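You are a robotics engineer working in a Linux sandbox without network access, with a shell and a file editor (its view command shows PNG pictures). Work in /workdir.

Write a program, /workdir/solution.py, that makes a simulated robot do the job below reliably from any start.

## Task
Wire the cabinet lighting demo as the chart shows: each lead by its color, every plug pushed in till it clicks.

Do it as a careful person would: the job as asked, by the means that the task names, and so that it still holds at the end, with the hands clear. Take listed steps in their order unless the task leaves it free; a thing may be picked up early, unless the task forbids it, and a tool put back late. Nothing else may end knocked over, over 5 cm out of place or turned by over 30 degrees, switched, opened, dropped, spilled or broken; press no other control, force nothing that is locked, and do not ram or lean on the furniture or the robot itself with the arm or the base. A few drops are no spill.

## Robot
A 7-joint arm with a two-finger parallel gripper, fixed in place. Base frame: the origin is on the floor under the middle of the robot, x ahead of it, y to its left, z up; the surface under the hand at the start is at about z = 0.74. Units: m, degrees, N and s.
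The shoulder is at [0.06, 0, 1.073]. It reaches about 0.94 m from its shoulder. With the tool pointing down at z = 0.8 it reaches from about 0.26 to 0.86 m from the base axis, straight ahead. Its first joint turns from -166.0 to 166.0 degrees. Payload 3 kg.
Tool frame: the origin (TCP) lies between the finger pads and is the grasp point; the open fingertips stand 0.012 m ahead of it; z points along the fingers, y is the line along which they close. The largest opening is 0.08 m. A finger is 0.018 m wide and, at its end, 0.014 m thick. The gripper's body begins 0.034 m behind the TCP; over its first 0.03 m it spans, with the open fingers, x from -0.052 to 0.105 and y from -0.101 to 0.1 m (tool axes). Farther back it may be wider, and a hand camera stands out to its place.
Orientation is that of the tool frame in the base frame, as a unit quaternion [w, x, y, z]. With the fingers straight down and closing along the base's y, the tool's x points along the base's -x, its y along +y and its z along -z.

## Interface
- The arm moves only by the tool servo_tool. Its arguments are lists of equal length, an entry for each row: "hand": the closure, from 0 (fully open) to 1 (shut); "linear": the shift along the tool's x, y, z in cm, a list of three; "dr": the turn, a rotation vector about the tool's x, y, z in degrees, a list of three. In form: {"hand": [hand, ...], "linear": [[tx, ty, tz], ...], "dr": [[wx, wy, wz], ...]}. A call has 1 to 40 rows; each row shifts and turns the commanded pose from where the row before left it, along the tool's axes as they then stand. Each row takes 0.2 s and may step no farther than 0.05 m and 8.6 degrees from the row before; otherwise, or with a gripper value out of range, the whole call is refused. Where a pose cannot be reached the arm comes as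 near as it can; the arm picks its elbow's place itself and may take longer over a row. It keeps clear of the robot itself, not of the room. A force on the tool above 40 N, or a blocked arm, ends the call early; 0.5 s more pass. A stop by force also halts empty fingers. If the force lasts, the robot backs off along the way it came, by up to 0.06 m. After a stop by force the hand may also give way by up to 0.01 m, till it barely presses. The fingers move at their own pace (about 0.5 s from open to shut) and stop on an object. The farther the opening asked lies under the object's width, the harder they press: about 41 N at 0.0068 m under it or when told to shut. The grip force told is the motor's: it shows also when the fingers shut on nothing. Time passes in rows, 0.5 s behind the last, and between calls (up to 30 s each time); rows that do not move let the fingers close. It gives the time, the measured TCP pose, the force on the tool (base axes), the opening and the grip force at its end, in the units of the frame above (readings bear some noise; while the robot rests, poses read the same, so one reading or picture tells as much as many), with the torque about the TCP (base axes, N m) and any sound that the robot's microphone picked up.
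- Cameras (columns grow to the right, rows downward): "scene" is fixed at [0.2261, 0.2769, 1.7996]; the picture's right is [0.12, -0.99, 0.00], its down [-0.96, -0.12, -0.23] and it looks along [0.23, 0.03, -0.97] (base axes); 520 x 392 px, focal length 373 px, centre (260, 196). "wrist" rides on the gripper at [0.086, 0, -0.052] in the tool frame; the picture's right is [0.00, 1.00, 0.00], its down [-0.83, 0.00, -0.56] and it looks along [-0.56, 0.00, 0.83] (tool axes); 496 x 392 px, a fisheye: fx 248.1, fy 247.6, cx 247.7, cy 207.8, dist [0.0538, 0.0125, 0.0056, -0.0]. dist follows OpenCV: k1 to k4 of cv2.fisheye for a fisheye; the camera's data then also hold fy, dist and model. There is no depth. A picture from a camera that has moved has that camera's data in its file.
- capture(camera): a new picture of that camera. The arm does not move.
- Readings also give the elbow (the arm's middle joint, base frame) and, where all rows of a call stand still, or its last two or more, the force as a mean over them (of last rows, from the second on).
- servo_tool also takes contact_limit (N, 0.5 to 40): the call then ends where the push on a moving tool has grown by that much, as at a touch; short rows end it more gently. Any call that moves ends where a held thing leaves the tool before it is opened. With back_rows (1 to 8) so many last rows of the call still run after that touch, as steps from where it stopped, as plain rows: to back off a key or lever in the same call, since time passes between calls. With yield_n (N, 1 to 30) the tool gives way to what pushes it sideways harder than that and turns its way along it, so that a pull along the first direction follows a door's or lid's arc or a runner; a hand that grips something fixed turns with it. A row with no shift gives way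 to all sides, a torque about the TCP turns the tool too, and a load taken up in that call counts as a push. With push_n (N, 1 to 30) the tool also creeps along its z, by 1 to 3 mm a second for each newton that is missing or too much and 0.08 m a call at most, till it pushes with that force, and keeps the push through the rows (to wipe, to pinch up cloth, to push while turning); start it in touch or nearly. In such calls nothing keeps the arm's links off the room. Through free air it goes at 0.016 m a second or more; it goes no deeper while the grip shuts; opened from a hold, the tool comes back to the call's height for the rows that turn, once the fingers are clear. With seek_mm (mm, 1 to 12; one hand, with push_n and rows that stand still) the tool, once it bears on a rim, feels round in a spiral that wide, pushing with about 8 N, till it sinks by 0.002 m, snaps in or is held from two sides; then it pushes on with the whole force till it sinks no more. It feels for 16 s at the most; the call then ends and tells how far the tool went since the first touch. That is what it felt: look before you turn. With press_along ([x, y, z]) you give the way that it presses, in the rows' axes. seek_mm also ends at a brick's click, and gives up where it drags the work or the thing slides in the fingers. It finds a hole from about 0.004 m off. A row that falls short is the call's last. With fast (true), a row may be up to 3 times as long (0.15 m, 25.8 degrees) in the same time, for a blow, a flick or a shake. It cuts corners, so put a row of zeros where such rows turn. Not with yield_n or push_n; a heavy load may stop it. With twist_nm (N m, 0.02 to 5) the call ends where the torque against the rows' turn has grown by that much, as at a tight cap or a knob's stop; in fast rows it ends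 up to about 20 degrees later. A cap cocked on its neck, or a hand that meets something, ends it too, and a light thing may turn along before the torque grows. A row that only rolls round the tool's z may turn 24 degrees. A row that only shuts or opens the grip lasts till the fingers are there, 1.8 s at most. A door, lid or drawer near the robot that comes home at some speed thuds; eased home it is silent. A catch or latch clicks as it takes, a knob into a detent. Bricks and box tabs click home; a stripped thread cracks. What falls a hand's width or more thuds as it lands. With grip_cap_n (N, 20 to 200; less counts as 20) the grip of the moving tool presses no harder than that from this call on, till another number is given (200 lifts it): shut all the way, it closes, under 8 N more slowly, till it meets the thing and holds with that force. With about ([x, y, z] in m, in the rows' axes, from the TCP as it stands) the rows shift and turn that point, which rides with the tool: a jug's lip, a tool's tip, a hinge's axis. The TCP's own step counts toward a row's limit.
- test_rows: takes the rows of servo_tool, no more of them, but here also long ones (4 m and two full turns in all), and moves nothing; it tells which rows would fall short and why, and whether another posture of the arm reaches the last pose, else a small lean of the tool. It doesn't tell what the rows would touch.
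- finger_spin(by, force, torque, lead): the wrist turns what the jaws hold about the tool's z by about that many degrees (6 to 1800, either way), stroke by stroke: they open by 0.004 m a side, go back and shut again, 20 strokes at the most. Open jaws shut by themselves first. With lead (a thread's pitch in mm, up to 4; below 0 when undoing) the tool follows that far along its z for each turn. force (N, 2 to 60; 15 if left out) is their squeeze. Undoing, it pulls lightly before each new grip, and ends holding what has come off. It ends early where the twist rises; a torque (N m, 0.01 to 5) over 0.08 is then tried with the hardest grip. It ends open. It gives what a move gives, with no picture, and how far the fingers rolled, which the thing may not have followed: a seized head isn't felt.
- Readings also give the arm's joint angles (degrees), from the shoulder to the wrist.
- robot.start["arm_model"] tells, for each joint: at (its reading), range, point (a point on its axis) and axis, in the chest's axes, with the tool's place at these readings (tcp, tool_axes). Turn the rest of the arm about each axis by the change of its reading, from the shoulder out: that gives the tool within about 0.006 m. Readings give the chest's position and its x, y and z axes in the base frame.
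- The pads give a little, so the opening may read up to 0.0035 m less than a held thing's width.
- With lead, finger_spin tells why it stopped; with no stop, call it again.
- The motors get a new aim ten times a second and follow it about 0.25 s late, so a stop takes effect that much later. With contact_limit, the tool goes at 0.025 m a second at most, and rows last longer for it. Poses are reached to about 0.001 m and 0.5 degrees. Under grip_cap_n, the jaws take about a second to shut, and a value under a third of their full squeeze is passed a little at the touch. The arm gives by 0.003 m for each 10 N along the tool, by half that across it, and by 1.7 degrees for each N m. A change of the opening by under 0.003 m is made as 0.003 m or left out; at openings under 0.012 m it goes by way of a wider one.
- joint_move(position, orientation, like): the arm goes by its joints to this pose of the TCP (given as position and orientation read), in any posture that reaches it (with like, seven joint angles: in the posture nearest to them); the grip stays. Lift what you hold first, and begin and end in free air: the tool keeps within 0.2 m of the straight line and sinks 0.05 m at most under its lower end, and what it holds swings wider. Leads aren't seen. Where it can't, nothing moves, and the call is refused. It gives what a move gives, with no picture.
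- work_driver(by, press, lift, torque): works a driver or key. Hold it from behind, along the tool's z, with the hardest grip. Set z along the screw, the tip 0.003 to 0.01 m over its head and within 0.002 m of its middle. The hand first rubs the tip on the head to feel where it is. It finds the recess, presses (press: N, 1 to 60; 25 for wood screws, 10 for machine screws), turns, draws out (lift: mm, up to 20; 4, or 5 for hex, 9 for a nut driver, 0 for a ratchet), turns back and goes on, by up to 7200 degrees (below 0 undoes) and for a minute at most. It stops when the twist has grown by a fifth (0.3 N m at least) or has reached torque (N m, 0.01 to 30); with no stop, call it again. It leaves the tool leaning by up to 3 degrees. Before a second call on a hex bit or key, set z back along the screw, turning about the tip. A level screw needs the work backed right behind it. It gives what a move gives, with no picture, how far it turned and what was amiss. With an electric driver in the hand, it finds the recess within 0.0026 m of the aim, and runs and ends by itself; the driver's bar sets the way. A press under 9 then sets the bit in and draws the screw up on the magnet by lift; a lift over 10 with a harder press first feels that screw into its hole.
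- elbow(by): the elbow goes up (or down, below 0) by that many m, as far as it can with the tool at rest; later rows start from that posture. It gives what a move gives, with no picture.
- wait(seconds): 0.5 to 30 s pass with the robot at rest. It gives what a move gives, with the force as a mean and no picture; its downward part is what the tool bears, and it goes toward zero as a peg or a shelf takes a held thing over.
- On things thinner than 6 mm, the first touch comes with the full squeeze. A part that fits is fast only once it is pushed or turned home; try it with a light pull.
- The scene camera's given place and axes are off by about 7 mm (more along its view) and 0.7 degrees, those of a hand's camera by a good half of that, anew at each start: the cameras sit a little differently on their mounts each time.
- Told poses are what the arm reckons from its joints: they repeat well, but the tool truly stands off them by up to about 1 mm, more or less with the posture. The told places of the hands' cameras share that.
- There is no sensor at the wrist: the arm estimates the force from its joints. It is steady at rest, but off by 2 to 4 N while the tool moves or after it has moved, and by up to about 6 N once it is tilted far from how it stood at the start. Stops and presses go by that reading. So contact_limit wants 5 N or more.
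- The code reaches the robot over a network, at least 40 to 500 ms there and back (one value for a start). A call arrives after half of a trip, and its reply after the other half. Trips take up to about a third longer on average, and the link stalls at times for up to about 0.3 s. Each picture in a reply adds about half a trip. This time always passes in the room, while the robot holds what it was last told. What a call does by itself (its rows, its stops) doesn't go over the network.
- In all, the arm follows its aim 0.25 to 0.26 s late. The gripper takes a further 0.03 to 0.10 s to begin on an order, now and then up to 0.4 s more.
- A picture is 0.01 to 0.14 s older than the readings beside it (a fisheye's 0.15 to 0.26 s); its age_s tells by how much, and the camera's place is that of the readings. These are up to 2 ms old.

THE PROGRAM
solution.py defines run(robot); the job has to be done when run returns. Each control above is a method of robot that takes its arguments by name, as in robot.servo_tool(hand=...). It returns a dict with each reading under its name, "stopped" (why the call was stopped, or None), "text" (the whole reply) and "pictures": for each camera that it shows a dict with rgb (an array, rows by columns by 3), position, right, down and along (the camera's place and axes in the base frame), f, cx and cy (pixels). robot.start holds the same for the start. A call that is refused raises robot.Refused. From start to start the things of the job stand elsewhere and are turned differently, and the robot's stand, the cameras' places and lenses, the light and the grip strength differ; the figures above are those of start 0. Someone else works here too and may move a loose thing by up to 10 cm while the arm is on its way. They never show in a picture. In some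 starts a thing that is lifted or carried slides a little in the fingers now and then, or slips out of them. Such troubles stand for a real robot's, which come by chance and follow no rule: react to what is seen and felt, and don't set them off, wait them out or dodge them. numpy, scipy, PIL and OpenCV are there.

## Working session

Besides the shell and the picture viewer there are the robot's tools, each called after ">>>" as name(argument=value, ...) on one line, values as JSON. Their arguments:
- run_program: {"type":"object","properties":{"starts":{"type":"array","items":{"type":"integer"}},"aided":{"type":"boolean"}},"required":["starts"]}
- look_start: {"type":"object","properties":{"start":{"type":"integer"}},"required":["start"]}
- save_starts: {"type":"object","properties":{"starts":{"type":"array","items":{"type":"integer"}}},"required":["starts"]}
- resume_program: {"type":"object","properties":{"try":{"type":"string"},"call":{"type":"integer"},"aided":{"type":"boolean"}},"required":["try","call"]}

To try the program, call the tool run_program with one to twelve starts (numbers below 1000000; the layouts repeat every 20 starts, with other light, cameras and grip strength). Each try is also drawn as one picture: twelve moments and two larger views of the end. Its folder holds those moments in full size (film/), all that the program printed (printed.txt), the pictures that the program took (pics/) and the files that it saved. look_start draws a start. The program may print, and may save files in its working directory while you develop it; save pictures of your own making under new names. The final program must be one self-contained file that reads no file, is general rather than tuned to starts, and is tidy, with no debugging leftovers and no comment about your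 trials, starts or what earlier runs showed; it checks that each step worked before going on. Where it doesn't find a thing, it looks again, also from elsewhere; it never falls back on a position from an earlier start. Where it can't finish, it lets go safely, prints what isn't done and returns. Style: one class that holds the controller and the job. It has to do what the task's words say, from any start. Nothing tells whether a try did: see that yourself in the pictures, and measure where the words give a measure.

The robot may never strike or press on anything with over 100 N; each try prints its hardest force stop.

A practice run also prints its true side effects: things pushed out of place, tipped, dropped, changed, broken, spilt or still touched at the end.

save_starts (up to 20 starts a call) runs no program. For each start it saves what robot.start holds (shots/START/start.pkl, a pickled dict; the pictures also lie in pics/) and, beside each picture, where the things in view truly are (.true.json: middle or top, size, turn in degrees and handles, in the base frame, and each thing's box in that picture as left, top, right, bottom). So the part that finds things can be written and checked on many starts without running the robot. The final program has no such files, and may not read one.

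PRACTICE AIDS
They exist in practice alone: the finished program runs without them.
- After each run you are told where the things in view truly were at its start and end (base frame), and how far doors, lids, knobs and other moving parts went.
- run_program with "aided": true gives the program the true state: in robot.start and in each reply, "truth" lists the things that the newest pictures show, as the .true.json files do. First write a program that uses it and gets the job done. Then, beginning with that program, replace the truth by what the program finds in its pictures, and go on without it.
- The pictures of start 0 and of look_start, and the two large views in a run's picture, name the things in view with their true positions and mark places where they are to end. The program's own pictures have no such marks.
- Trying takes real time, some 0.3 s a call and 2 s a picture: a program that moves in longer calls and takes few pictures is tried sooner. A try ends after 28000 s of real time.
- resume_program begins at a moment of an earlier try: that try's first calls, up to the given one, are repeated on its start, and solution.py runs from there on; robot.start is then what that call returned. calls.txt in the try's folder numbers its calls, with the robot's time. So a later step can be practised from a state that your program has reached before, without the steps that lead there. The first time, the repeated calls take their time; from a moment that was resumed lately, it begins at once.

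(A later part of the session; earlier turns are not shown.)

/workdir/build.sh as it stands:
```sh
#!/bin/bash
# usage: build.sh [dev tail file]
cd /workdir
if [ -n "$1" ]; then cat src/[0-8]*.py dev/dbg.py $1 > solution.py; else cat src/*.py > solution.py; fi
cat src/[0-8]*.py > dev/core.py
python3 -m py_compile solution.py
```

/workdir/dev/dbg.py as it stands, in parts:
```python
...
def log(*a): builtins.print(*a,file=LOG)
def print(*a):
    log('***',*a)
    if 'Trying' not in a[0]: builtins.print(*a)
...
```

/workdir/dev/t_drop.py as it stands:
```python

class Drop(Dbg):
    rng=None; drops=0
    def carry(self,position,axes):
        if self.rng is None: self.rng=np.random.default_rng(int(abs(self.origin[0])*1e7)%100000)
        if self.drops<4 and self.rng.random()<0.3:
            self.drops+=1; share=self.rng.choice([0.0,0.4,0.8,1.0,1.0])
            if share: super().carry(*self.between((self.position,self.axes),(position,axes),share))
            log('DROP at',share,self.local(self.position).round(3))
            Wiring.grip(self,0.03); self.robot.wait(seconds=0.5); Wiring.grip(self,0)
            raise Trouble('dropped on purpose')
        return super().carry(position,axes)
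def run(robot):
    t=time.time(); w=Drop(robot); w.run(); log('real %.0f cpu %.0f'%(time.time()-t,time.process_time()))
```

>>> run_program(starts=[233,1031,1166,1022,1026,1179,1032,1191,1139,1174,1049,1041])

```text
start 233: the program ran to its end; ended at 706 s after 450 calls; force stops 0; side effects: none; picture: runs/036_start233/film.png
truly, at the start (base frame, m): purple lead middle [0.353, 0.331, 0.743]; purple plug middle [0.434, 0.415, 0.746], turned -64.0 degrees; purple plug middle [0.469, 0.343, 0.746], turned -64.0 degrees; yellow lead middle [0.193, 0.35, 0.742]; yellow plug middle [0.258, 0.447, 0.746], turned -54.0 degrees; yellow plug middle [0.305, 0.383, 0.746], turned -54.0 degrees; orange lead middle [0.502, 0.211, 0.743]; orange plug middle [0.532, 0.324, 0.746], turned -35.0 degrees; orange plug middle [0.597, 0.278, 0.746], turned -35.0 degrees; red lead middle [0.666, -0.126, 0.742]; red plug middle [0.745, -0.04, 0.746], turned -63.0 degrees; red plug middle [0.781, -0.111, 0.746], turned -63.0 degrees; green lead middle [0.57, 0.102, 0.743]; green plug middle [0.632, 0.196, 0.746], turned -48.0 degrees; green plug middle [0.685, 0.137, 0.746], turned -48.0 degrees; blue lead middle [0.54, -0.012, 0.741]
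truly, at the end (base frame, m): purple lead middle [0.411, 0.371, 0.754]; purple plug middle [0.393, 0.52, 0.77], turned -45.0 degrees; purple plug middle [0.559, 0.354, 0.77], turned -45.0 degrees; yellow lead middle [0.415, 0.345, 0.756]; yellow plug middle [0.46, 0.453, 0.77], turned -45.0 degrees; yellow plug middle [0.526, 0.387, 0.771], turned -45.0 degrees; orange lead middle [0.547, 0.213, 0.755]; orange plug middle [0.592, 0.321, 0.77], turned -45.0 degrees; orange plug middle [0.657, 0.256, 0.77], turned -45.0 degrees; red lead middle [0.711, 0.073, 0.759]; red plug middle [0.689, 0.225, 0.77], turned -45.0 degrees; red plug middle [0.863, 0.05, 0.771], turned -46.0 degrees; green lead middle [0.746, 0.043, 0.758]; green plug middle [0.719, 0.193, 0.77], turned -45.0 degrees; green plug middle [0.902, 0.011, 0.77], turned -46.0 degrees; blue lead middle [0.715, 0.048, 0.753]
All twelve plugs clicked in as the chart shows and are still home.

start 1031: the program ran to its end; ended at 725 s after 420 calls; force stops 0; side effects: none; picture: runs/036_start1031/film.png
truly, at the start (base frame, m): purple lead middle [0.282, 0.438, 0.743]; purple plug middle [0.348, 0.534, 0.746], turned -55.0 degrees; purple plug middle [0.394, 0.469, 0.746], turned -55.0 degrees; yellow lead middle [0.118, 0.509, 0.743]; yellow plug middle [0.217, 0.57, 0.746], turned -79.0 degrees; yellow plug middle [0.233, 0.492, 0.746], turned -79.0 degrees; orange lead middle [0.382, 0.329, 0.743]; orange plug middle [0.427, 0.437, 0.746], turned -43.0 degrees; orange plug middle [0.486, 0.383, 0.746], turned -43.0 degrees; red lead middle [0.646, 0.045, 0.743]; red plug middle [0.701, 0.147, 0.746], turned -48.0 degrees; red plug middle [0.754, 0.087, 0.746], turned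 -48.0 degrees; green lead middle [0.45, 0.257, 0.743]; green plug middle [0.514, 0.354, 0.746], turned -53.0 degrees; green plug middle [0.562, 0.29, 0.746], turned -53.0 degrees; blue lead middle [0.545, 0.153, 0.743]
truly, at the end (base frame, m): purple lead middle [0.34, 0.513, 0.755]; purple plug middle [0.322, 0.662, 0.77], turned -45.0 degrees; purple plug middle [0.488, 0.496, 0.77], turned -45.0 degrees; yellow lead middle [0.345, 0.487, 0.755]; yellow plug middle [0.389, 0.594, 0.77], turned -45.0 degrees; yellow plug middle [0.455, 0.529, 0.77], turned -45.0 degrees; orange lead middle [0.476, 0.355, 0.754]; orange plug middle [0.521, 0.462, 0.769], turned -45.0 degrees; orange plug middle [0.587, 0.397, 0.77], turned -45.0 degrees; red lead middle [0.641, 0.215, 0.757]; red plug middle [0.618, 0.366, 0.77], turned -45.0 degrees; red plug middle [0.792, 0.191, 0.77], turned -46.0 degrees; green lead middle [0.678, 0.182, 0.758]; green plug middle [0.649, 0.335, 0.77], turned -45.0 degrees; green plug middle [0.831, 0.152, 0.77], turned -45.0 degrees; blue lead middle [0.643, 0.19, 0.752]
All twelve plugs clicked in as the chart shows and are still home.

start 1166: the program ran to its end; ended at 914 s after 554 calls; force stops 0; side effects: none; picture: runs/036_start1166/film.png
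truly, at the start (base frame, m): purple lead middle [0.265, 0.493, 0.744]; purple plug middle [0.351, 0.573, 0.746], turned -64.0 degrees; purple plug middle [0.381, 0.499, 0.746], turned -69.0 degrees; yellow lead middle [0.225, 0.583, 0.744]; yellow plug middle [0.227, 0.703, 0.746], turned -19.0 degrees; yellow plug middle [0.299, 0.67, 0.746], turned -23.0 degrees; orange lead middle [0.368, 0.454, 0.743]; orange plug middle [0.442, 0.544, 0.746], turned -60.0 degrees; orange plug middle [0.483, 0.475, 0.746], turned -60.0 degrees; red lead middle [0.635, 0.04, 0.742]; red plug middle [0.684, 0.146, 0.746], turned -45.0 degrees; red plug middle [0.741, 0.09, 0.746], turned -45.0 degrees; green lead middle [0.585, 0.245, 0.743]; green plug middle [0.582, 0.362, 0.746], turned -19.0 degrees; green plug middle [0.658, 0.337, 0.746], turned -18.0 degrees; blue lead middle [0.571, 0.165, 0.744]
truly, at the end (base frame, m): purple lead middle [0.393, 0.55, 0.761]; purple plug middle [0.358, 0.696, 0.77], turned -41.0 degrees; purple plug middle [0.523, 0.531, 0.77], turned -48.0 degrees; yellow lead middle [0.379, 0.523, 0.756]; yellow plug middle [0.425, 0.63, 0.77], turned -45.0 degrees; yellow plug middle [0.49, 0.564, 0.77], turned -45.0 degrees; orange lead middle [0.512, 0.39, 0.755]; orange plug middle [0.557, 0.498, 0.77], turned -45.0 degrees; orange plug middle [0.622, 0.433, 0.77], turned -45.0 degrees; red lead middle [0.674, 0.253, 0.755]; red plug middle [0.653, 0.401, 0.77], turned -44.0 degrees; red plug middle [0.827, 0.227, 0.77], turned -47.0 degrees; green lead middle [0.715, 0.217, 0.758]; green plug middle [0.684, 0.37, 0.77], turned -45.0 degrees; green plug middle [0.867, 0.188, 0.771], turned -45.0 degrees; blue lead middle [0.683, 0.222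, 0.753]
All twelve plugs clicked in as the chart shows and are still home.

start 1022: the program ran to its end; ended at 806 s after 457 calls; force stops 0; side effects: none; picture: runs/036_start1022/film.png
truly, at the start (base frame, m): purple lead middle [0.195, 0.421, 0.743]; purple plug middle [0.273, 0.508, 0.746], turned -62.0 degrees; purple plug middle [0.311, 0.437, 0.746], turned -62.0 degrees; yellow lead middle [0.134, 0.525, 0.743]; yellow plug middle [0.204, 0.618, 0.746], turned -57.0 degrees; yellow plug middle [0.248, 0.551, 0.746], turned -57.0 degrees; orange lead middle [0.302, 0.299, 0.743]; orange plug middle [0.364, 0.398, 0.746], turned -53.0 degrees; orange plug middle [0.413, 0.334, 0.746], turned -53.0 degrees; red lead middle [0.553, -0.016, 0.742]; red plug middle [0.642, 0.059, 0.746], turned -71.0 degrees; red plug middle [0.669, -0.016, 0.746], turned -71.0 degrees; green lead middle [0.391, 0.244, 0.743]; green plug middle [0.479, 0.321, 0.746], turned -69.0 degrees; green plug middle [0.508, 0.246, 0.746], turned -69.0 degrees; blue lead middle [0.502, 0.076, 0.743]
truly, at the end (base frame, m): purple lead middle [0.304, 0.478, 0.755]; purple plug middle [0.287, 0.626, 0.77], turned -45.0 degrees; purple plug middle [0.453, 0.46, 0.77], turned -45.0 degrees; yellow lead middle [0.309, 0.452, 0.755]; yellow plug middle [0.354, 0.559, 0.77], turned -45.0 degrees; yellow plug middle [0.42, 0.493, 0.77], turned -45.0 degrees; orange lead middle [0.444, 0.316, 0.755]; orange plug middle [0.486, 0.427, 0.77], turned -45.0 degrees; orange plug middle [0.551, 0.362, 0.77], turned -45.0 degrees; red lead middle [0.606, 0.179, 0.757]; red plug middle [0.583, 0.331, 0.77], turned -45.0 degrees; red plug middle [0.757, 0.156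, 0.77], turned -45.0 degrees; green lead middle [0.642, 0.147, 0.758]; green plug middle [0.614, 0.3, 0.77], turned -45.0 degrees; green plug middle [0.796, 0.117, 0.77], turned -45.0 degrees; blue lead middle [0.61, 0.153, 0.752]
All twelve plugs clicked in as the chart shows and are still home.

start 1026: the program ran to its end; ended at 825 s after 484 calls; force stops 0; side effects: none; picture: runs/036_start1026/film.png
truly, at the start (base frame, m): purple lead middle [0.265, 0.493, 0.744]; purple plug middle [0.351, 0.573, 0.746], turned -64.0 degrees; purple plug middle [0.381, 0.499, 0.746], turned -69.0 degrees; yellow lead middle [0.225, 0.583, 0.744]; yellow plug middle [0.227, 0.703, 0.746], turned -19.0 degrees; yellow plug middle [0.299, 0.67, 0.746], turned -23.0 degrees; orange lead middle [0.368, 0.454, 0.743]; orange plug middle [0.442, 0.544, 0.746], turned -60.0 degrees; orange plug middle [0.483, 0.475, 0.746], turned -60.0 degrees; red lead middle [0.635, 0.04, 0.742]; red plug middle [0.684, 0.146, 0.746], turned -45.0 degrees; red plug middle [0.741, 0.09, 0.746], turned -45.0 degrees; green lead middle [0.585, 0.245, 0.743]; green plug middle [0.582, 0.362, 0.746], turned -19.0 degrees; green plug middle [0.658, 0.337, 0.746], turned -18.0 degrees; blue lead middle [0.571, 0.165, 0.744]
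truly, at the end (base frame, m): purple lead middle [0.375, 0.548, 0.754]; purple plug middle [0.358, 0.697, 0.77], turned -44.0 degrees; purple plug middle [0.524, 0.531, 0.77], turned -46.0 degrees; yellow lead middle [0.379, 0.523, 0.755]; yellow plug middle [0.425, 0.63, 0.77], turned -45.0 degrees; yellow plug middle [0.491, 0.564, 0.77], turned -45.0 degrees; orange lead middle [0.512, 0.391, 0.754]; orange plug middle [0.557, 0.498, 0.77], turned -45.0 degrees; orange plug middle [0.622, 0.433, 0.77], turned -45.0 degrees; red lead middle [0.673, 0.253, 0.755]; red plug middle [0.653, 0.401, 0.77], turned -45.0 degrees; red plug middle [0.827, 0.227, 0.77], turned -49.0 degrees; green lead middle [0.713, 0.218, 0.756]; green plug middle [0.684, 0.37, 0.77], turned -45.0 degrees; green plug middle [0.867, 0.188, 0.77], turned -45.0 degrees; blue lead middle [0.681, 0.223, 0.752]
All twelve plugs clicked in as the chart shows and are still home.

start 1179: the program ran to its end; ended at 801 s after 556 calls; force stops 0; side effects: none; picture: runs/036_start1179/film.png
truly, at the start (base frame, m): purple lead middle [0.26, 0.33, 0.743]; purple plug middle [0.344, 0.411, 0.746], turned -66.0 degrees; purple plug middle [0.377, 0.338, 0.746], turned -66.0 degrees; yellow lead middle [0.137, 0.391, 0.742]; yellow plug middle [0.231, 0.46, 0.746], turned -74.0 degrees; yellow plug middle [0.253, 0.383, 0.746], turned -74.0 degrees; orange lead middle [0.41, 0.2, 0.743]; orange plug middle [0.438, 0.313, 0.746], turned -34.0 degrees; orange plug middle [0.504, 0.269, 0.746], turned -34.0 degrees; red lead middle [0.795, -0.092, 0.743]; red plug middle [0.786, 0.024, 0.746], turned -16.0 degrees; red plug middle [0.863, 0.003, 0.746], turned -15.0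 degrees; green lead middle [0.55, 0.15, 0.743]; green plug middle [0.584, 0.261, 0.746], turned -37.0 degrees; green plug middle [0.648, 0.213, 0.746], turned -37.0 degrees; blue lead middle [0.603, 0.041, 0.743]
truly, at the end (base frame, m): purple lead middle [0.375, 0.406, 0.758]; purple plug middle [0.358, 0.556, 0.77], turned -45.0 degrees; purple plug middle [0.524, 0.389, 0.77], turned -45.0 degrees; yellow lead middle [0.38, 0.381, 0.753]; yellow plug middle [0.425, 0.488, 0.769], turned -45.0 degrees; yellow plug middle [0.49, 0.423, 0.77], turned -47.0 degrees; orange lead middle [0.512, 0.249, 0.755]; orange plug middle [0.557, 0.356, 0.77], turned -45.0 degrees; orange plug middle [0.622, 0.291, 0.77], turned -44.0 degrees; red lead middle [0.676, 0.109, 0.759]; red plug middle [0.653, 0.26, 0.77], turned -45.0 degrees; red plug middle [0.828, 0.085, 0.771], turned -45.0 degrees; green lead middle [0.711, 0.078, 0.757]; green plug middle [0.684, 0.229, 0.77], turned -45.0 degrees; green plug middle [0.867, 0.046, 0.769], turned -45.0 degrees; blue lead middle [0.679, 0.083, 0.753]
All twelve plugs clicked in as the chart shows and are still home.

start 1032: the program ran to its end; ended at 806 s after 495 calls; force stops 0; side effects: none; picture: runs/036_start1032/film.png
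truly, at the start (base frame, m): purple lead middle [0.308, 0.342, 0.743]; purple plug middle [0.389, 0.425, 0.746], turned -64.0 degrees; purple plug middle [0.425, 0.353, 0.746], turned -64.0 degrees; yellow lead middle [0.252, 0.475, 0.743]; yellow plug middle [0.325, 0.565, 0.746], turned -59.0 degrees; yellow plug middle [0.366, 0.497, 0.746], turned -59.0 degrees; orange lead middle [0.407, 0.364, 0.743]; orange plug middle [0.452, 0.472, 0.746], turned -43.0 degrees; orange plug middle [0.51, 0.418, 0.746], turned -43.0 degrees; red lead middle [0.777, -0.1, 0.743]; red plug middle [0.776, 0.017, 0.746], turned -20.0 degrees; red plug middle [0.852, -0.01, 0.746], turned -20.0 degrees; green lead middle [0.494, 0.132, 0.742]; green plug middle [0.539, 0.24, 0.746], turned -43.0 degrees; green plug middle [0.598, 0.185, 0.746], turned -43.0 degrees; blue lead middle [0.704, 0.081, 0.743]
truly, at the end (base frame, m): purple lead middle [0.411, 0.442, 0.755]; purple plug middle [0.393, 0.591, 0.77], turned -45.0 degrees; purple plug middle [0.559, 0.425, 0.77], turned -45.0 degrees; yellow lead middle [0.415, 0.416, 0.755]; yellow plug middle [0.46, 0.524, 0.77], turned -45.0 degrees; yellow plug middle [0.526, 0.458, 0.77], turned -45.0 degrees; orange lead middle [0.545, 0.287, 0.755]; orange plug middle [0.592, 0.392, 0.77], turned -46.0 degrees; orange plug middle [0.657, 0.327, 0.77], turned -46.0 degrees; red lead middle [0.712, 0.144, 0.759]; red plug middle [0.688, 0.295, 0.77], turned -45.0 degrees; red plug middle [0.863, 0.121, 0.771], turned -45.0 degrees; green lead middle [0.748, 0.111, 0.758]; green plug middle [0.72, 0.264, 0.77], turned -45.0 degrees; green plug middle [0.902, 0.082, 0.77], turned -45.0 degrees; blue lead middle [0.716, 0.117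, 0.753]
All twelve plugs clicked in as the chart shows and are still home.

start 1191: the program ran to its end; ended at 677 s after 474 calls; force stops 0; side effects: none; picture: runs/036_start1191/film.png
truly, at the start (base frame, m): purple lead middle [0.282, 0.438, 0.743]; purple plug middle [0.348, 0.534, 0.746], turned -55.0 degrees; purple plug middle [0.394, 0.469, 0.746], turned -55.0 degrees; yellow lead middle [0.118, 0.509, 0.743]; yellow plug middle [0.217, 0.57, 0.746], turned -79.0 degrees; yellow plug middle [0.233, 0.492, 0.746], turned -79.0 degrees; orange lead middle [0.382, 0.329, 0.743]; orange plug middle [0.427, 0.437, 0.746], turned -43.0 degrees; orange plug middle [0.486, 0.383, 0.746], turned -43.0 degrees; red lead middle [0.646, 0.045, 0.743]; red plug middle [0.701, 0.147, 0.746], turned -48.0 degrees; red plug middle [0.754, 0.087, 0.746], turned -48.0 degrees; green lead middle [0.45, 0.257, 0.743]; green plug middle [0.514, 0.354, 0.746], turned -53.0 degrees; green plug middle [0.562, 0.29, 0.746], turned -53.0 degrees; blue lead middle [0.545, 0.153, 0.743]
truly, at the end (base frame, m): purple lead middle [0.34, 0.513, 0.755]; purple plug middle [0.322, 0.662, 0.77], turned -45.0 degrees; purple plug middle [0.488, 0.495, 0.77], turned -45.0 degrees; yellow lead middle [0.345, 0.486, 0.756]; yellow plug middle [0.389, 0.594, 0.771], turned -44.0 degrees; yellow plug middle [0.455, 0.529, 0.77], turned -45.0 degrees; orange lead middle [0.476, 0.355, 0.756]; orange plug middle [0.521, 0.462, 0.771], turned -45.0 degrees; orange plug middle [0.587, 0.397, 0.77], turned -45.0 degrees; red lead middle [0.641, 0.215, 0.757]; red plug middle [0.618, 0.366, 0.77], turned -45.0 degrees; red plug middle [0.792, 0.191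, 0.771], turned -46.0 degrees; green lead middle [0.677, 0.182, 0.758]; green plug middle [0.649, 0.335, 0.77], turned -45.0 degrees; green plug middle [0.831, 0.153, 0.77], turned -46.0 degrees; blue lead middle [0.643, 0.19, 0.752]
All twelve plugs clicked in as the chart shows and are still home.

start 1139: the program ran to its end; ended at 861 s after 601 calls; force stops 0; side effects: none; picture: runs/036_start1139/film.png
truly, at the start (base frame, m): purple lead middle [0.26, 0.33, 0.743]; purple plug middle [0.344, 0.411, 0.746], turned -66.0 degrees; purple plug middle [0.377, 0.338, 0.746], turned -66.0 degrees; yellow lead middle [0.137, 0.391, 0.742]; yellow plug middle [0.231, 0.46, 0.746], turned -74.0 degrees; yellow plug middle [0.253, 0.383, 0.746], turned -74.0 degrees; orange lead middle [0.41, 0.2, 0.743]; orange plug middle [0.438, 0.313, 0.746], turned -34.0 degrees; orange plug middle [0.504, 0.269, 0.746], turned -34.0 degrees; red lead middle [0.795, -0.092, 0.743]; red plug middle [0.786, 0.024, 0.746], turned -16.0 degrees; red plug middle [0.863, 0.003, 0.746], turned -15.0 degrees; green lead middle [0.55, 0.15, 0.743]; green plug middle [0.584, 0.261, 0.746], turned -37.0 degrees; green plug middle [0.648, 0.213, 0.746], turned -37.0 degrees; blue lead middle [0.603, 0.041, 0.743]
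truly, at the end (base frame, m): purple lead middle [0.375, 0.408, 0.759]; purple plug middle [0.358, 0.556, 0.77], turned -45.0 degrees; purple plug middle [0.524, 0.389, 0.77], turned -45.0 degrees; yellow lead middle [0.38, 0.38, 0.754]; yellow plug middle [0.425, 0.488, 0.77], turned -45.0 degrees; yellow plug middle [0.49, 0.423, 0.77], turned -46.0 degrees; orange lead middle [0.511, 0.249, 0.755]; orange plug middle [0.557, 0.356, 0.77], turned -45.0 degrees; orange plug middle [0.622, 0.291, 0.77], turned -45.0 degrees; red lead middle [0.677, 0.109, 0.758]; red plug middle [0.653, 0.26, 0.77], turned -45.0 degrees; red plug middle [0.828, 0.085, 0.77], turned -45.0 degrees; green lead middle [0.712, 0.078, 0.756]; green plug middle [0.684, 0.229, 0.77], turned -45.0 degrees; green plug middle [0.867, 0.046, 0.769], turned -45.0 degrees; blue lead middle [0.679, 0.083, 0.752]
All twelve plugs clicked in as the chart shows and are still home.

start 1174: the program ran to its end; ended at 772 s after 460 calls; force stops 0; side effects: none; picture: runs/036_start1174/film.png
truly, at the start (base frame, m): purple lead middle [0.27, 0.396, 0.743]; purple plug middle [0.335, 0.503, 0.746], turned -69.0 degrees; purple plug middle [0.364, 0.428, 0.746], turned -69.0 degrees; yellow lead middle [0.179, 0.384, 0.743]; yellow plug middle [0.177, 0.501, 0.746], turned -19.0 degrees; yellow plug middle [0.252, 0.475, 0.746], turned -19.0 degrees; orange lead middle [0.416, 0.246, 0.743]; orange plug middle [0.422, 0.363, 0.746], turned -23.0 degrees; orange plug middle [0.496, 0.331, 0.746], turned -23.0 degrees; red lead middle [0.729, -0.045, 0.743]; red plug middle [0.78, 0.06, 0.746], turned -46.0 degrees; red plug middle [0.836, 0.002, 0.746], turned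 -46.0 degrees; green lead middle [0.521, 0.179, 0.743]; green plug middle [0.57, 0.285, 0.746], turned -45.0 degrees; green plug middle [0.627, 0.229, 0.746], turned -45.0 degrees; blue lead middle [0.616, 0.071, 0.743]
truly, at the end (base frame, m): purple lead middle [0.348, 0.438, 0.755]; purple plug middle [0.322, 0.591, 0.77], turned -45.0 degrees; purple plug middle [0.488, 0.425, 0.77], turned -45.0 degrees; yellow lead middle [0.344, 0.416, 0.756]; yellow plug middle [0.389, 0.524, 0.77], turned -45.0 degrees; yellow plug middle [0.455, 0.458, 0.77], turned -45.0 degrees; orange lead middle [0.476, 0.284, 0.756]; orange plug middle [0.522, 0.392, 0.77], turned -45.0 degrees; orange plug middle [0.587, 0.326, 0.771], turned -45.0 degrees; red lead middle [0.642, 0.144, 0.759]; red plug middle [0.618, 0.295, 0.77], turned -45.0 degrees; red plug middle [0.792, 0.12, 0.771], turned -45.0 degrees; green lead middle [0.677, 0.111, 0.758]; green plug middle [0.649, 0.264, 0.77], turned -45.0 degrees; green plug middle [0.831, 0.082, 0.77], turned -45.0 degrees; blue lead middle [0.644, 0.119, 0.753]
All twelve plugs clicked in as the chart shows and are still home.

start 1049: the program ran to its end; ended at 745 s after 459 calls; force stops 0; side effects: none; picture: runs/036_start1049/film.png
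truly, at the start (base frame, m): purple lead middle [0.278, 0.401, 0.743]; purple plug middle [0.361, 0.492, 0.746], turned -74.0 degrees; purple plug middle [0.383, 0.415, 0.746], turned -74.0 degrees; yellow lead middle [0.177, 0.411, 0.743]; yellow plug middle [0.22, 0.519, 0.746], turned -42.0 degrees; yellow plug middle [0.28, 0.466, 0.746], turned -42.0 degrees; orange lead middle [0.371, 0.335, 0.743]; orange plug middle [0.469, 0.399, 0.746], turned -77.0 degrees; orange plug middle [0.487, 0.321, 0.746], turned -77.0 degrees; red lead middle [0.733, -0.056, 0.743]; red plug middle [0.749, 0.059, 0.746], turned -28.0 degrees; red plug middle [0.82, 0.021, 0.746], turned -28.0 degrees; green lead middle [0.52, 0.178, 0.743]; green plug middle [0.575, 0.28, 0.746], turned -48.0 degrees; green plug middle [0.628, 0.22, 0.746], turned -48.0 degrees; blue lead middle [0.601, 0.032, 0.743]
truly, at the end (base frame, m): purple lead middle [0.346, 0.438, 0.755]; purple plug middle [0.322, 0.591, 0.77], turned -45.0 degrees; purple plug middle [0.488, 0.425, 0.77], turned -45.0 degrees; yellow lead middle [0.345, 0.416, 0.756]; yellow plug middle [0.389, 0.524, 0.77], turned -45.0 degrees; yellow plug middle [0.455, 0.458, 0.77], turned -45.0 degrees; orange lead middle [0.482, 0.28, 0.754]; orange plug middle [0.522, 0.391, 0.77], turned -45.0 degrees; orange plug middle [0.586, 0.325, 0.771], turned -43.0 degrees; red lead middle [0.641, 0.144, 0.759]; red plug middle [0.618, 0.295, 0.77], turned -45.0 degrees; red plug middle [0.792, 0.121, 0.771], turned -45.0 degrees; green lead middle [0.678, 0.111, 0.758]; green plug middle [0.649, 0.264, 0.77], turned -44.0 degrees; green plug middle [0.831, 0.082, 0.77], turned -45.0 degrees; blue lead middle [0.643, 0.119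, 0.753]
All twelve plugs clicked in as the chart shows and are still home.

start 1041: the program ran to its end; ended at 719 s after 476 calls; force stops 0; side effects: none; picture: runs/036_start1041/film.png
truly, at the start (base frame, m): purple lead middle [0.226, 0.387, 0.743]; purple plug middle [0.266, 0.497, 0.746], turned -40.0 degrees; purple plug middle [0.327, 0.446, 0.746], turned -40.0 degrees; yellow lead middle [0.144, 0.545, 0.743]; yellow plug middle [0.206, 0.644, 0.746], turned -52.0 degrees; yellow plug middle [0.255, 0.581, 0.746], turned -52.0 degrees; orange lead middle [0.376, 0.298, 0.743]; orange plug middle [0.428, 0.403, 0.746], turned -46.0 degrees; orange plug middle [0.483, 0.345, 0.746], turned -46.0 degrees; red lead middle [0.655, 0.051, 0.743]; red plug middle [0.725, 0.144, 0.746], turned -57.0 degrees; red plug middle [0.768, 0.077, 0.746], turned -57.0 degrees; green lead middle [0.464, 0.224, 0.743]; green plug middle [0.51, 0.331, 0.746], turned -43.0 degrees; green plug middle [0.568, 0.276, 0.746], turned -43.0 degrees; blue lead middle [0.431, 0.099, 0.742]
truly, at the end (base frame, m): purple lead middle [0.304, 0.478, 0.754]; purple plug middle [0.287, 0.626, 0.77], turned -45.0 degrees; purple plug middle [0.453, 0.46, 0.77], turned -45.0 degrees; yellow lead middle [0.309, 0.452, 0.755]; yellow plug middle [0.354, 0.559, 0.77], turned -45.0 degrees; yellow plug middle [0.42, 0.493, 0.77], turned -45.0 degrees; orange lead middle [0.441, 0.32, 0.756]; orange plug middle [0.486, 0.427, 0.77], turned -45.0 degrees; orange plug middle [0.551, 0.362, 0.771], turned -45.0 degrees; red lead middle [0.606, 0.179, 0.758]; red plug middle [0.583, 0.331, 0.77], turned -45.0 degrees; red plug middle [0.757, 0.156,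 0.77], turned -45.0 degrees; green lead middle [0.642, 0.146, 0.759]; green plug middle [0.614, 0.299, 0.77], turned -44.0 degrees; green plug middle [0.796, 0.117, 0.771], turned -45.0 degrees; blue lead middle [0.608, 0.154, 0.753]
All twelve plugs clicked in as the chart shows and are still home.
```

```bash
cd /workdir; rm -rf dev/src_036; cp -r src dev/src_036; dev/sum.sh 036 24 | grep -v "STOP.*w 0.01[01].\? F.*0.0[34].\? \?\]" | cut -c1-120; grep -h "^row\|^adjust" runs/036*/log.txt | cut -c1-42 | paste - - - - | cut -c1-9,35-44,68-200 | head -12
```

```text
== 036_start233 real 748 cpu 17 tows 0 rakes 0 asides 3 pushes 7 seeks 5 OK
== 036_start1022 real 780 cpu 18 tows 1 rakes 0 asides 3 pushes 10 seeks 2 OK
 hold v20 d [1. 1.8 2.8] [ 0. 2.3 -0.1] fit 0.85 w 0.0111 F [ 1. 0. -1.]
== 036_start1026 real 920 cpu 20 tows 3 rakes 0 asides 2 pushes 10 seeks 3 OK
 seek [-0.3 -0.7 0.2] -> [-0.3 -0.1 -3.8] 17.4s [-1. -7. -1.] NO SNAP
 hold v72 d [0.7 0.2 1.3] [ 0.1 -6.5 -0.1] fit 0.48 w 0.011 F [ 1. 1. -1.]
== 036_start1031 real 680 cpu 16 tows 0 rakes 0 asides 2 pushes 10 seeks 2 OK
 seat 4 v72 [-0.3 -0.7 -0.2] b0 fit 0.88 rel 0.33
== 036_start1032 real 848 cpu 20 tows 2 rakes 0 asides 4 pushes 11 seeks 1 OK
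== 036_start1041 real 723 cpu 19 tows 2 rakes 0 asides 3 pushes 9 seeks 3 OK
== 036_start1049 real 734 cpu 18 tows 1 rakes 0 asides 3 pushes 11 seeks 1 OK
== 036_start1139 real 872 cpu 24 tows 3 rakes 0 asides 3 pushes 14 seeks 0 OK
 tow snag 0.000 None
 hold v64 d [0.4 1.7 1.9] [-0.2 6.8 -0.1] fit 0.82 w 0.0113 F [-1. 2. 0.]
 seat 11 v87 [-0. -2. -0.4] b0 fit 0.72 rel 2.82
 seat 11 v88 [-0.1 -1.9 -0.4] b0 fit 0.71 rel 2.77
 push [ 1. 8.1 -0.4] -> [ 1.8 9.5 -0.5] 3.2s [ -4. -19. 6.] NO SNAP
 push [ 1.4 10.5 -0.2] -> [ 1.4 10.8 -0.3] 2.6s [ 4. -17. 6.] NO SNAP
== 036_start1166 real 948 cpu 23 tows 3 rakes 0 asides 3 pushes 11 seeks 2 OK
 STOP t294 row 6: F chg aske w 0.003 F [0.2, 4.8, 0.4] [ 0.168 -0.163 0.019]
 tow snag 0.000 None
 seat 0 v88 [ 1.1 -2. 0.2] b3 fit 0.88 rel 2.83
 seat 0 v89 [ 0.9 -2. -0. ] b4 fit 0.84 rel 2.81
 push [-1.5 7.9 0. ] -> [-2.1 10.6 -0.2] 3.3s [ 2. -20. 5.] NO SNAP
== 036_start1174 real 767 cpu 18 tows 1 rakes 0 asides 3 pushes 7 seeks 5 OK
== 036_start1179 real 836 cpu 22 tows 3 rakes 0 asides 3 pushes 10 seeks 3 OK
 tow snag 0.000 None
 hold v64 d [-0.2 1.8 2.1] [0.1 6.4 0.3] fit 0.78 w 0.0111 F [ 3. 0. -2.]
 STOP t672 row 10: F chg ask w 0.0241 F [0.2, -2.8, 0.9] [ 0.151 -0.181 0.016]
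*** Trying again: the fingers met something on their way down.
 seat 1 v78 [-0.1 -0.9 0.1] b-0 fit 0.84 rel 0.58
 seat 11 v88 [-0.1 -3.4 -0.4] b0 fit 0.84 rel 3.86
 seat 11 v89 [-0.1 -3.4 -0.4] b1 fit 0.85 rel 3.86
 push [ 1. 6.6 -0.5] -> [ 1.6 9.3 -0.5] 3.3s [ 2. -1. 0.] NO SNAP
 seat 1 v101 [ 0. -0.8 0.1] b-0 fit 0.86 rel 0.49
== 036_start1191 real 732 cpu 17 tows 0 rakes 0 asides 2 pushes 6 seeks 7 OK
 seat 7 v75 [-0.2 -0.6 0.1] b-2 fit 0.86 rel 0.85
 push [-0.8 9.8 -0.1] -> [-0.9 10. -0.1] 2.6s [-3. -2. 4.] NO SNAP
row 0.61 row 0.98 [	row 0.99 [0.24  0.686 0.74 ] 45.0	adjust 0.03 [5, 7, 6, 7, 6, 4, 3] [ 0.4  2
adjust 0.[ 0.4  2	r74 ] 45.0	row 0.88 [0.317 0.751 0.74 ] 44.0	row 0.99 [0.322 0.753 0.74 ] 45.0
adjust 0.[ 2.8 -3	a 5, 5, 3] [ 2.9 -3	row 0.98 [0.297 0.714 0.74 ] 45.0	row 0.91 [0.281 0.716 0.74 ] 44.0
row 0.97 adjust 0.1 [ 0.7  2	adjust 0.10 [5, 7, 6, 7, 5, 4, 3] [ 0.7  2	row 0.98 [0.332 0.629 0.74 ] 45.0
row 0.97 row 0.98 [	adjust 0.06 [5, 7, 5, 7, 4, 4, 3] [-1.6 -0	adjust 0.07 [5, 7, 6, 7, 4, 4, 3] [-1.6 -0
row 0.97 row 0.91 [	row 0.97 [0.252 0.689 0.74 ] 44.0	adjust 0.06 [5, 6, 6, 7, 4, 4, 3] [ 0.2 -1
adjust 0.[ 0.2 -1	r74 ] 45.0	row 0.88 [0.28  0.653 0.74 ] 44.0	row 0.96 [0.287 0.653 0.74 ] 44.0
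adjust 0.[ 0.4  2	a 6, 4, 3] [ 0.3  2	row 0.99 [0.315 0.598 0.74 ] 45.0	row 0.59 [0.322 0.619 0.74 ] 45.0
row 0.97 adjust 0.0 [-2.8 -0	adjust 0.05 [5, 7, 6, 7, 4, 4, 3] [-2.7  0	row 0.97 [0.307 0.762 0.74 ] 44.0
row 0.62 ow 0.97 [0adjust 0.07 [5, 7, 7, 7, 6, 4, 3] [-3.4  4	adjust 0.07 [5, 7, 6, 7, 6, 4, 3] [-3.4  4
row 0.99 row 0.85 [	row 0.98 [0.286 0.654 0.74 ] 45.0	adjust 0.08 [5, 7, 6, 7, 6, 4, 4] [-3.  -2
adjust 0.[-3.1 -2	r74 ] 47.0	row 0.95 [0.308 0.612 0.74 ] 45.0	row 0.99 [0.318 0.613 0.74 ] 44.0
```

```bash
cd /workdir; python3 - <<'EOF'
import glob,re,ast,numpy as np
n=0
for d in sorted(glob.glob('runs/0[123]*_start*/log.txt')):
    L=open(d).read().splitlines()
    sc=[l for l in L if l.startswith('scan')]
    if not sc or 'DROP' in '\n'.join(L): continue
    try: S=ast.literal_eval(sc[0][sc[0].index('{'):])
    except: continue
    n+=1; seen=set()
    for l in L:
        m=re.match(r'([A-Z]+) t(\d+) v\d+ (.*)',l)
        if m and m[1] not in seen and m[1][0].lower() in S:
            seen.add(m[1]); P=sorted([float(a),float(b)] for a,b in re.findall(r'\((\S+) (\S+) b',m[3])); Q=sorted(S[m[1][0].lower()])
            if len(P)==len(Q)==2:
                D=np.array(P)-Q
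                if np.linalg.norm(D,axis=1).min()>0.02: print(d[5:-8],m[1],m[2],D.round(2).tolist())
    k=sum('no longer where' in l for l in L)
    if k: print(d[5:-8],'no longer',k)
print(n)
EOF
```

```text
010_start4 no longer 1
019_start77 ORANGE 361 [[0.09, -0.03], [0.11, 0.02]]
020_start117 no longer 1
020_start97 no longer 6
024_start226 PURPLE 287 [[-0.01, 0.06], [0.16, 0.08]]
112
```

```bash
cd /workdir; ./build.sh dev/t_drop.py
```

```text
(no output)
```

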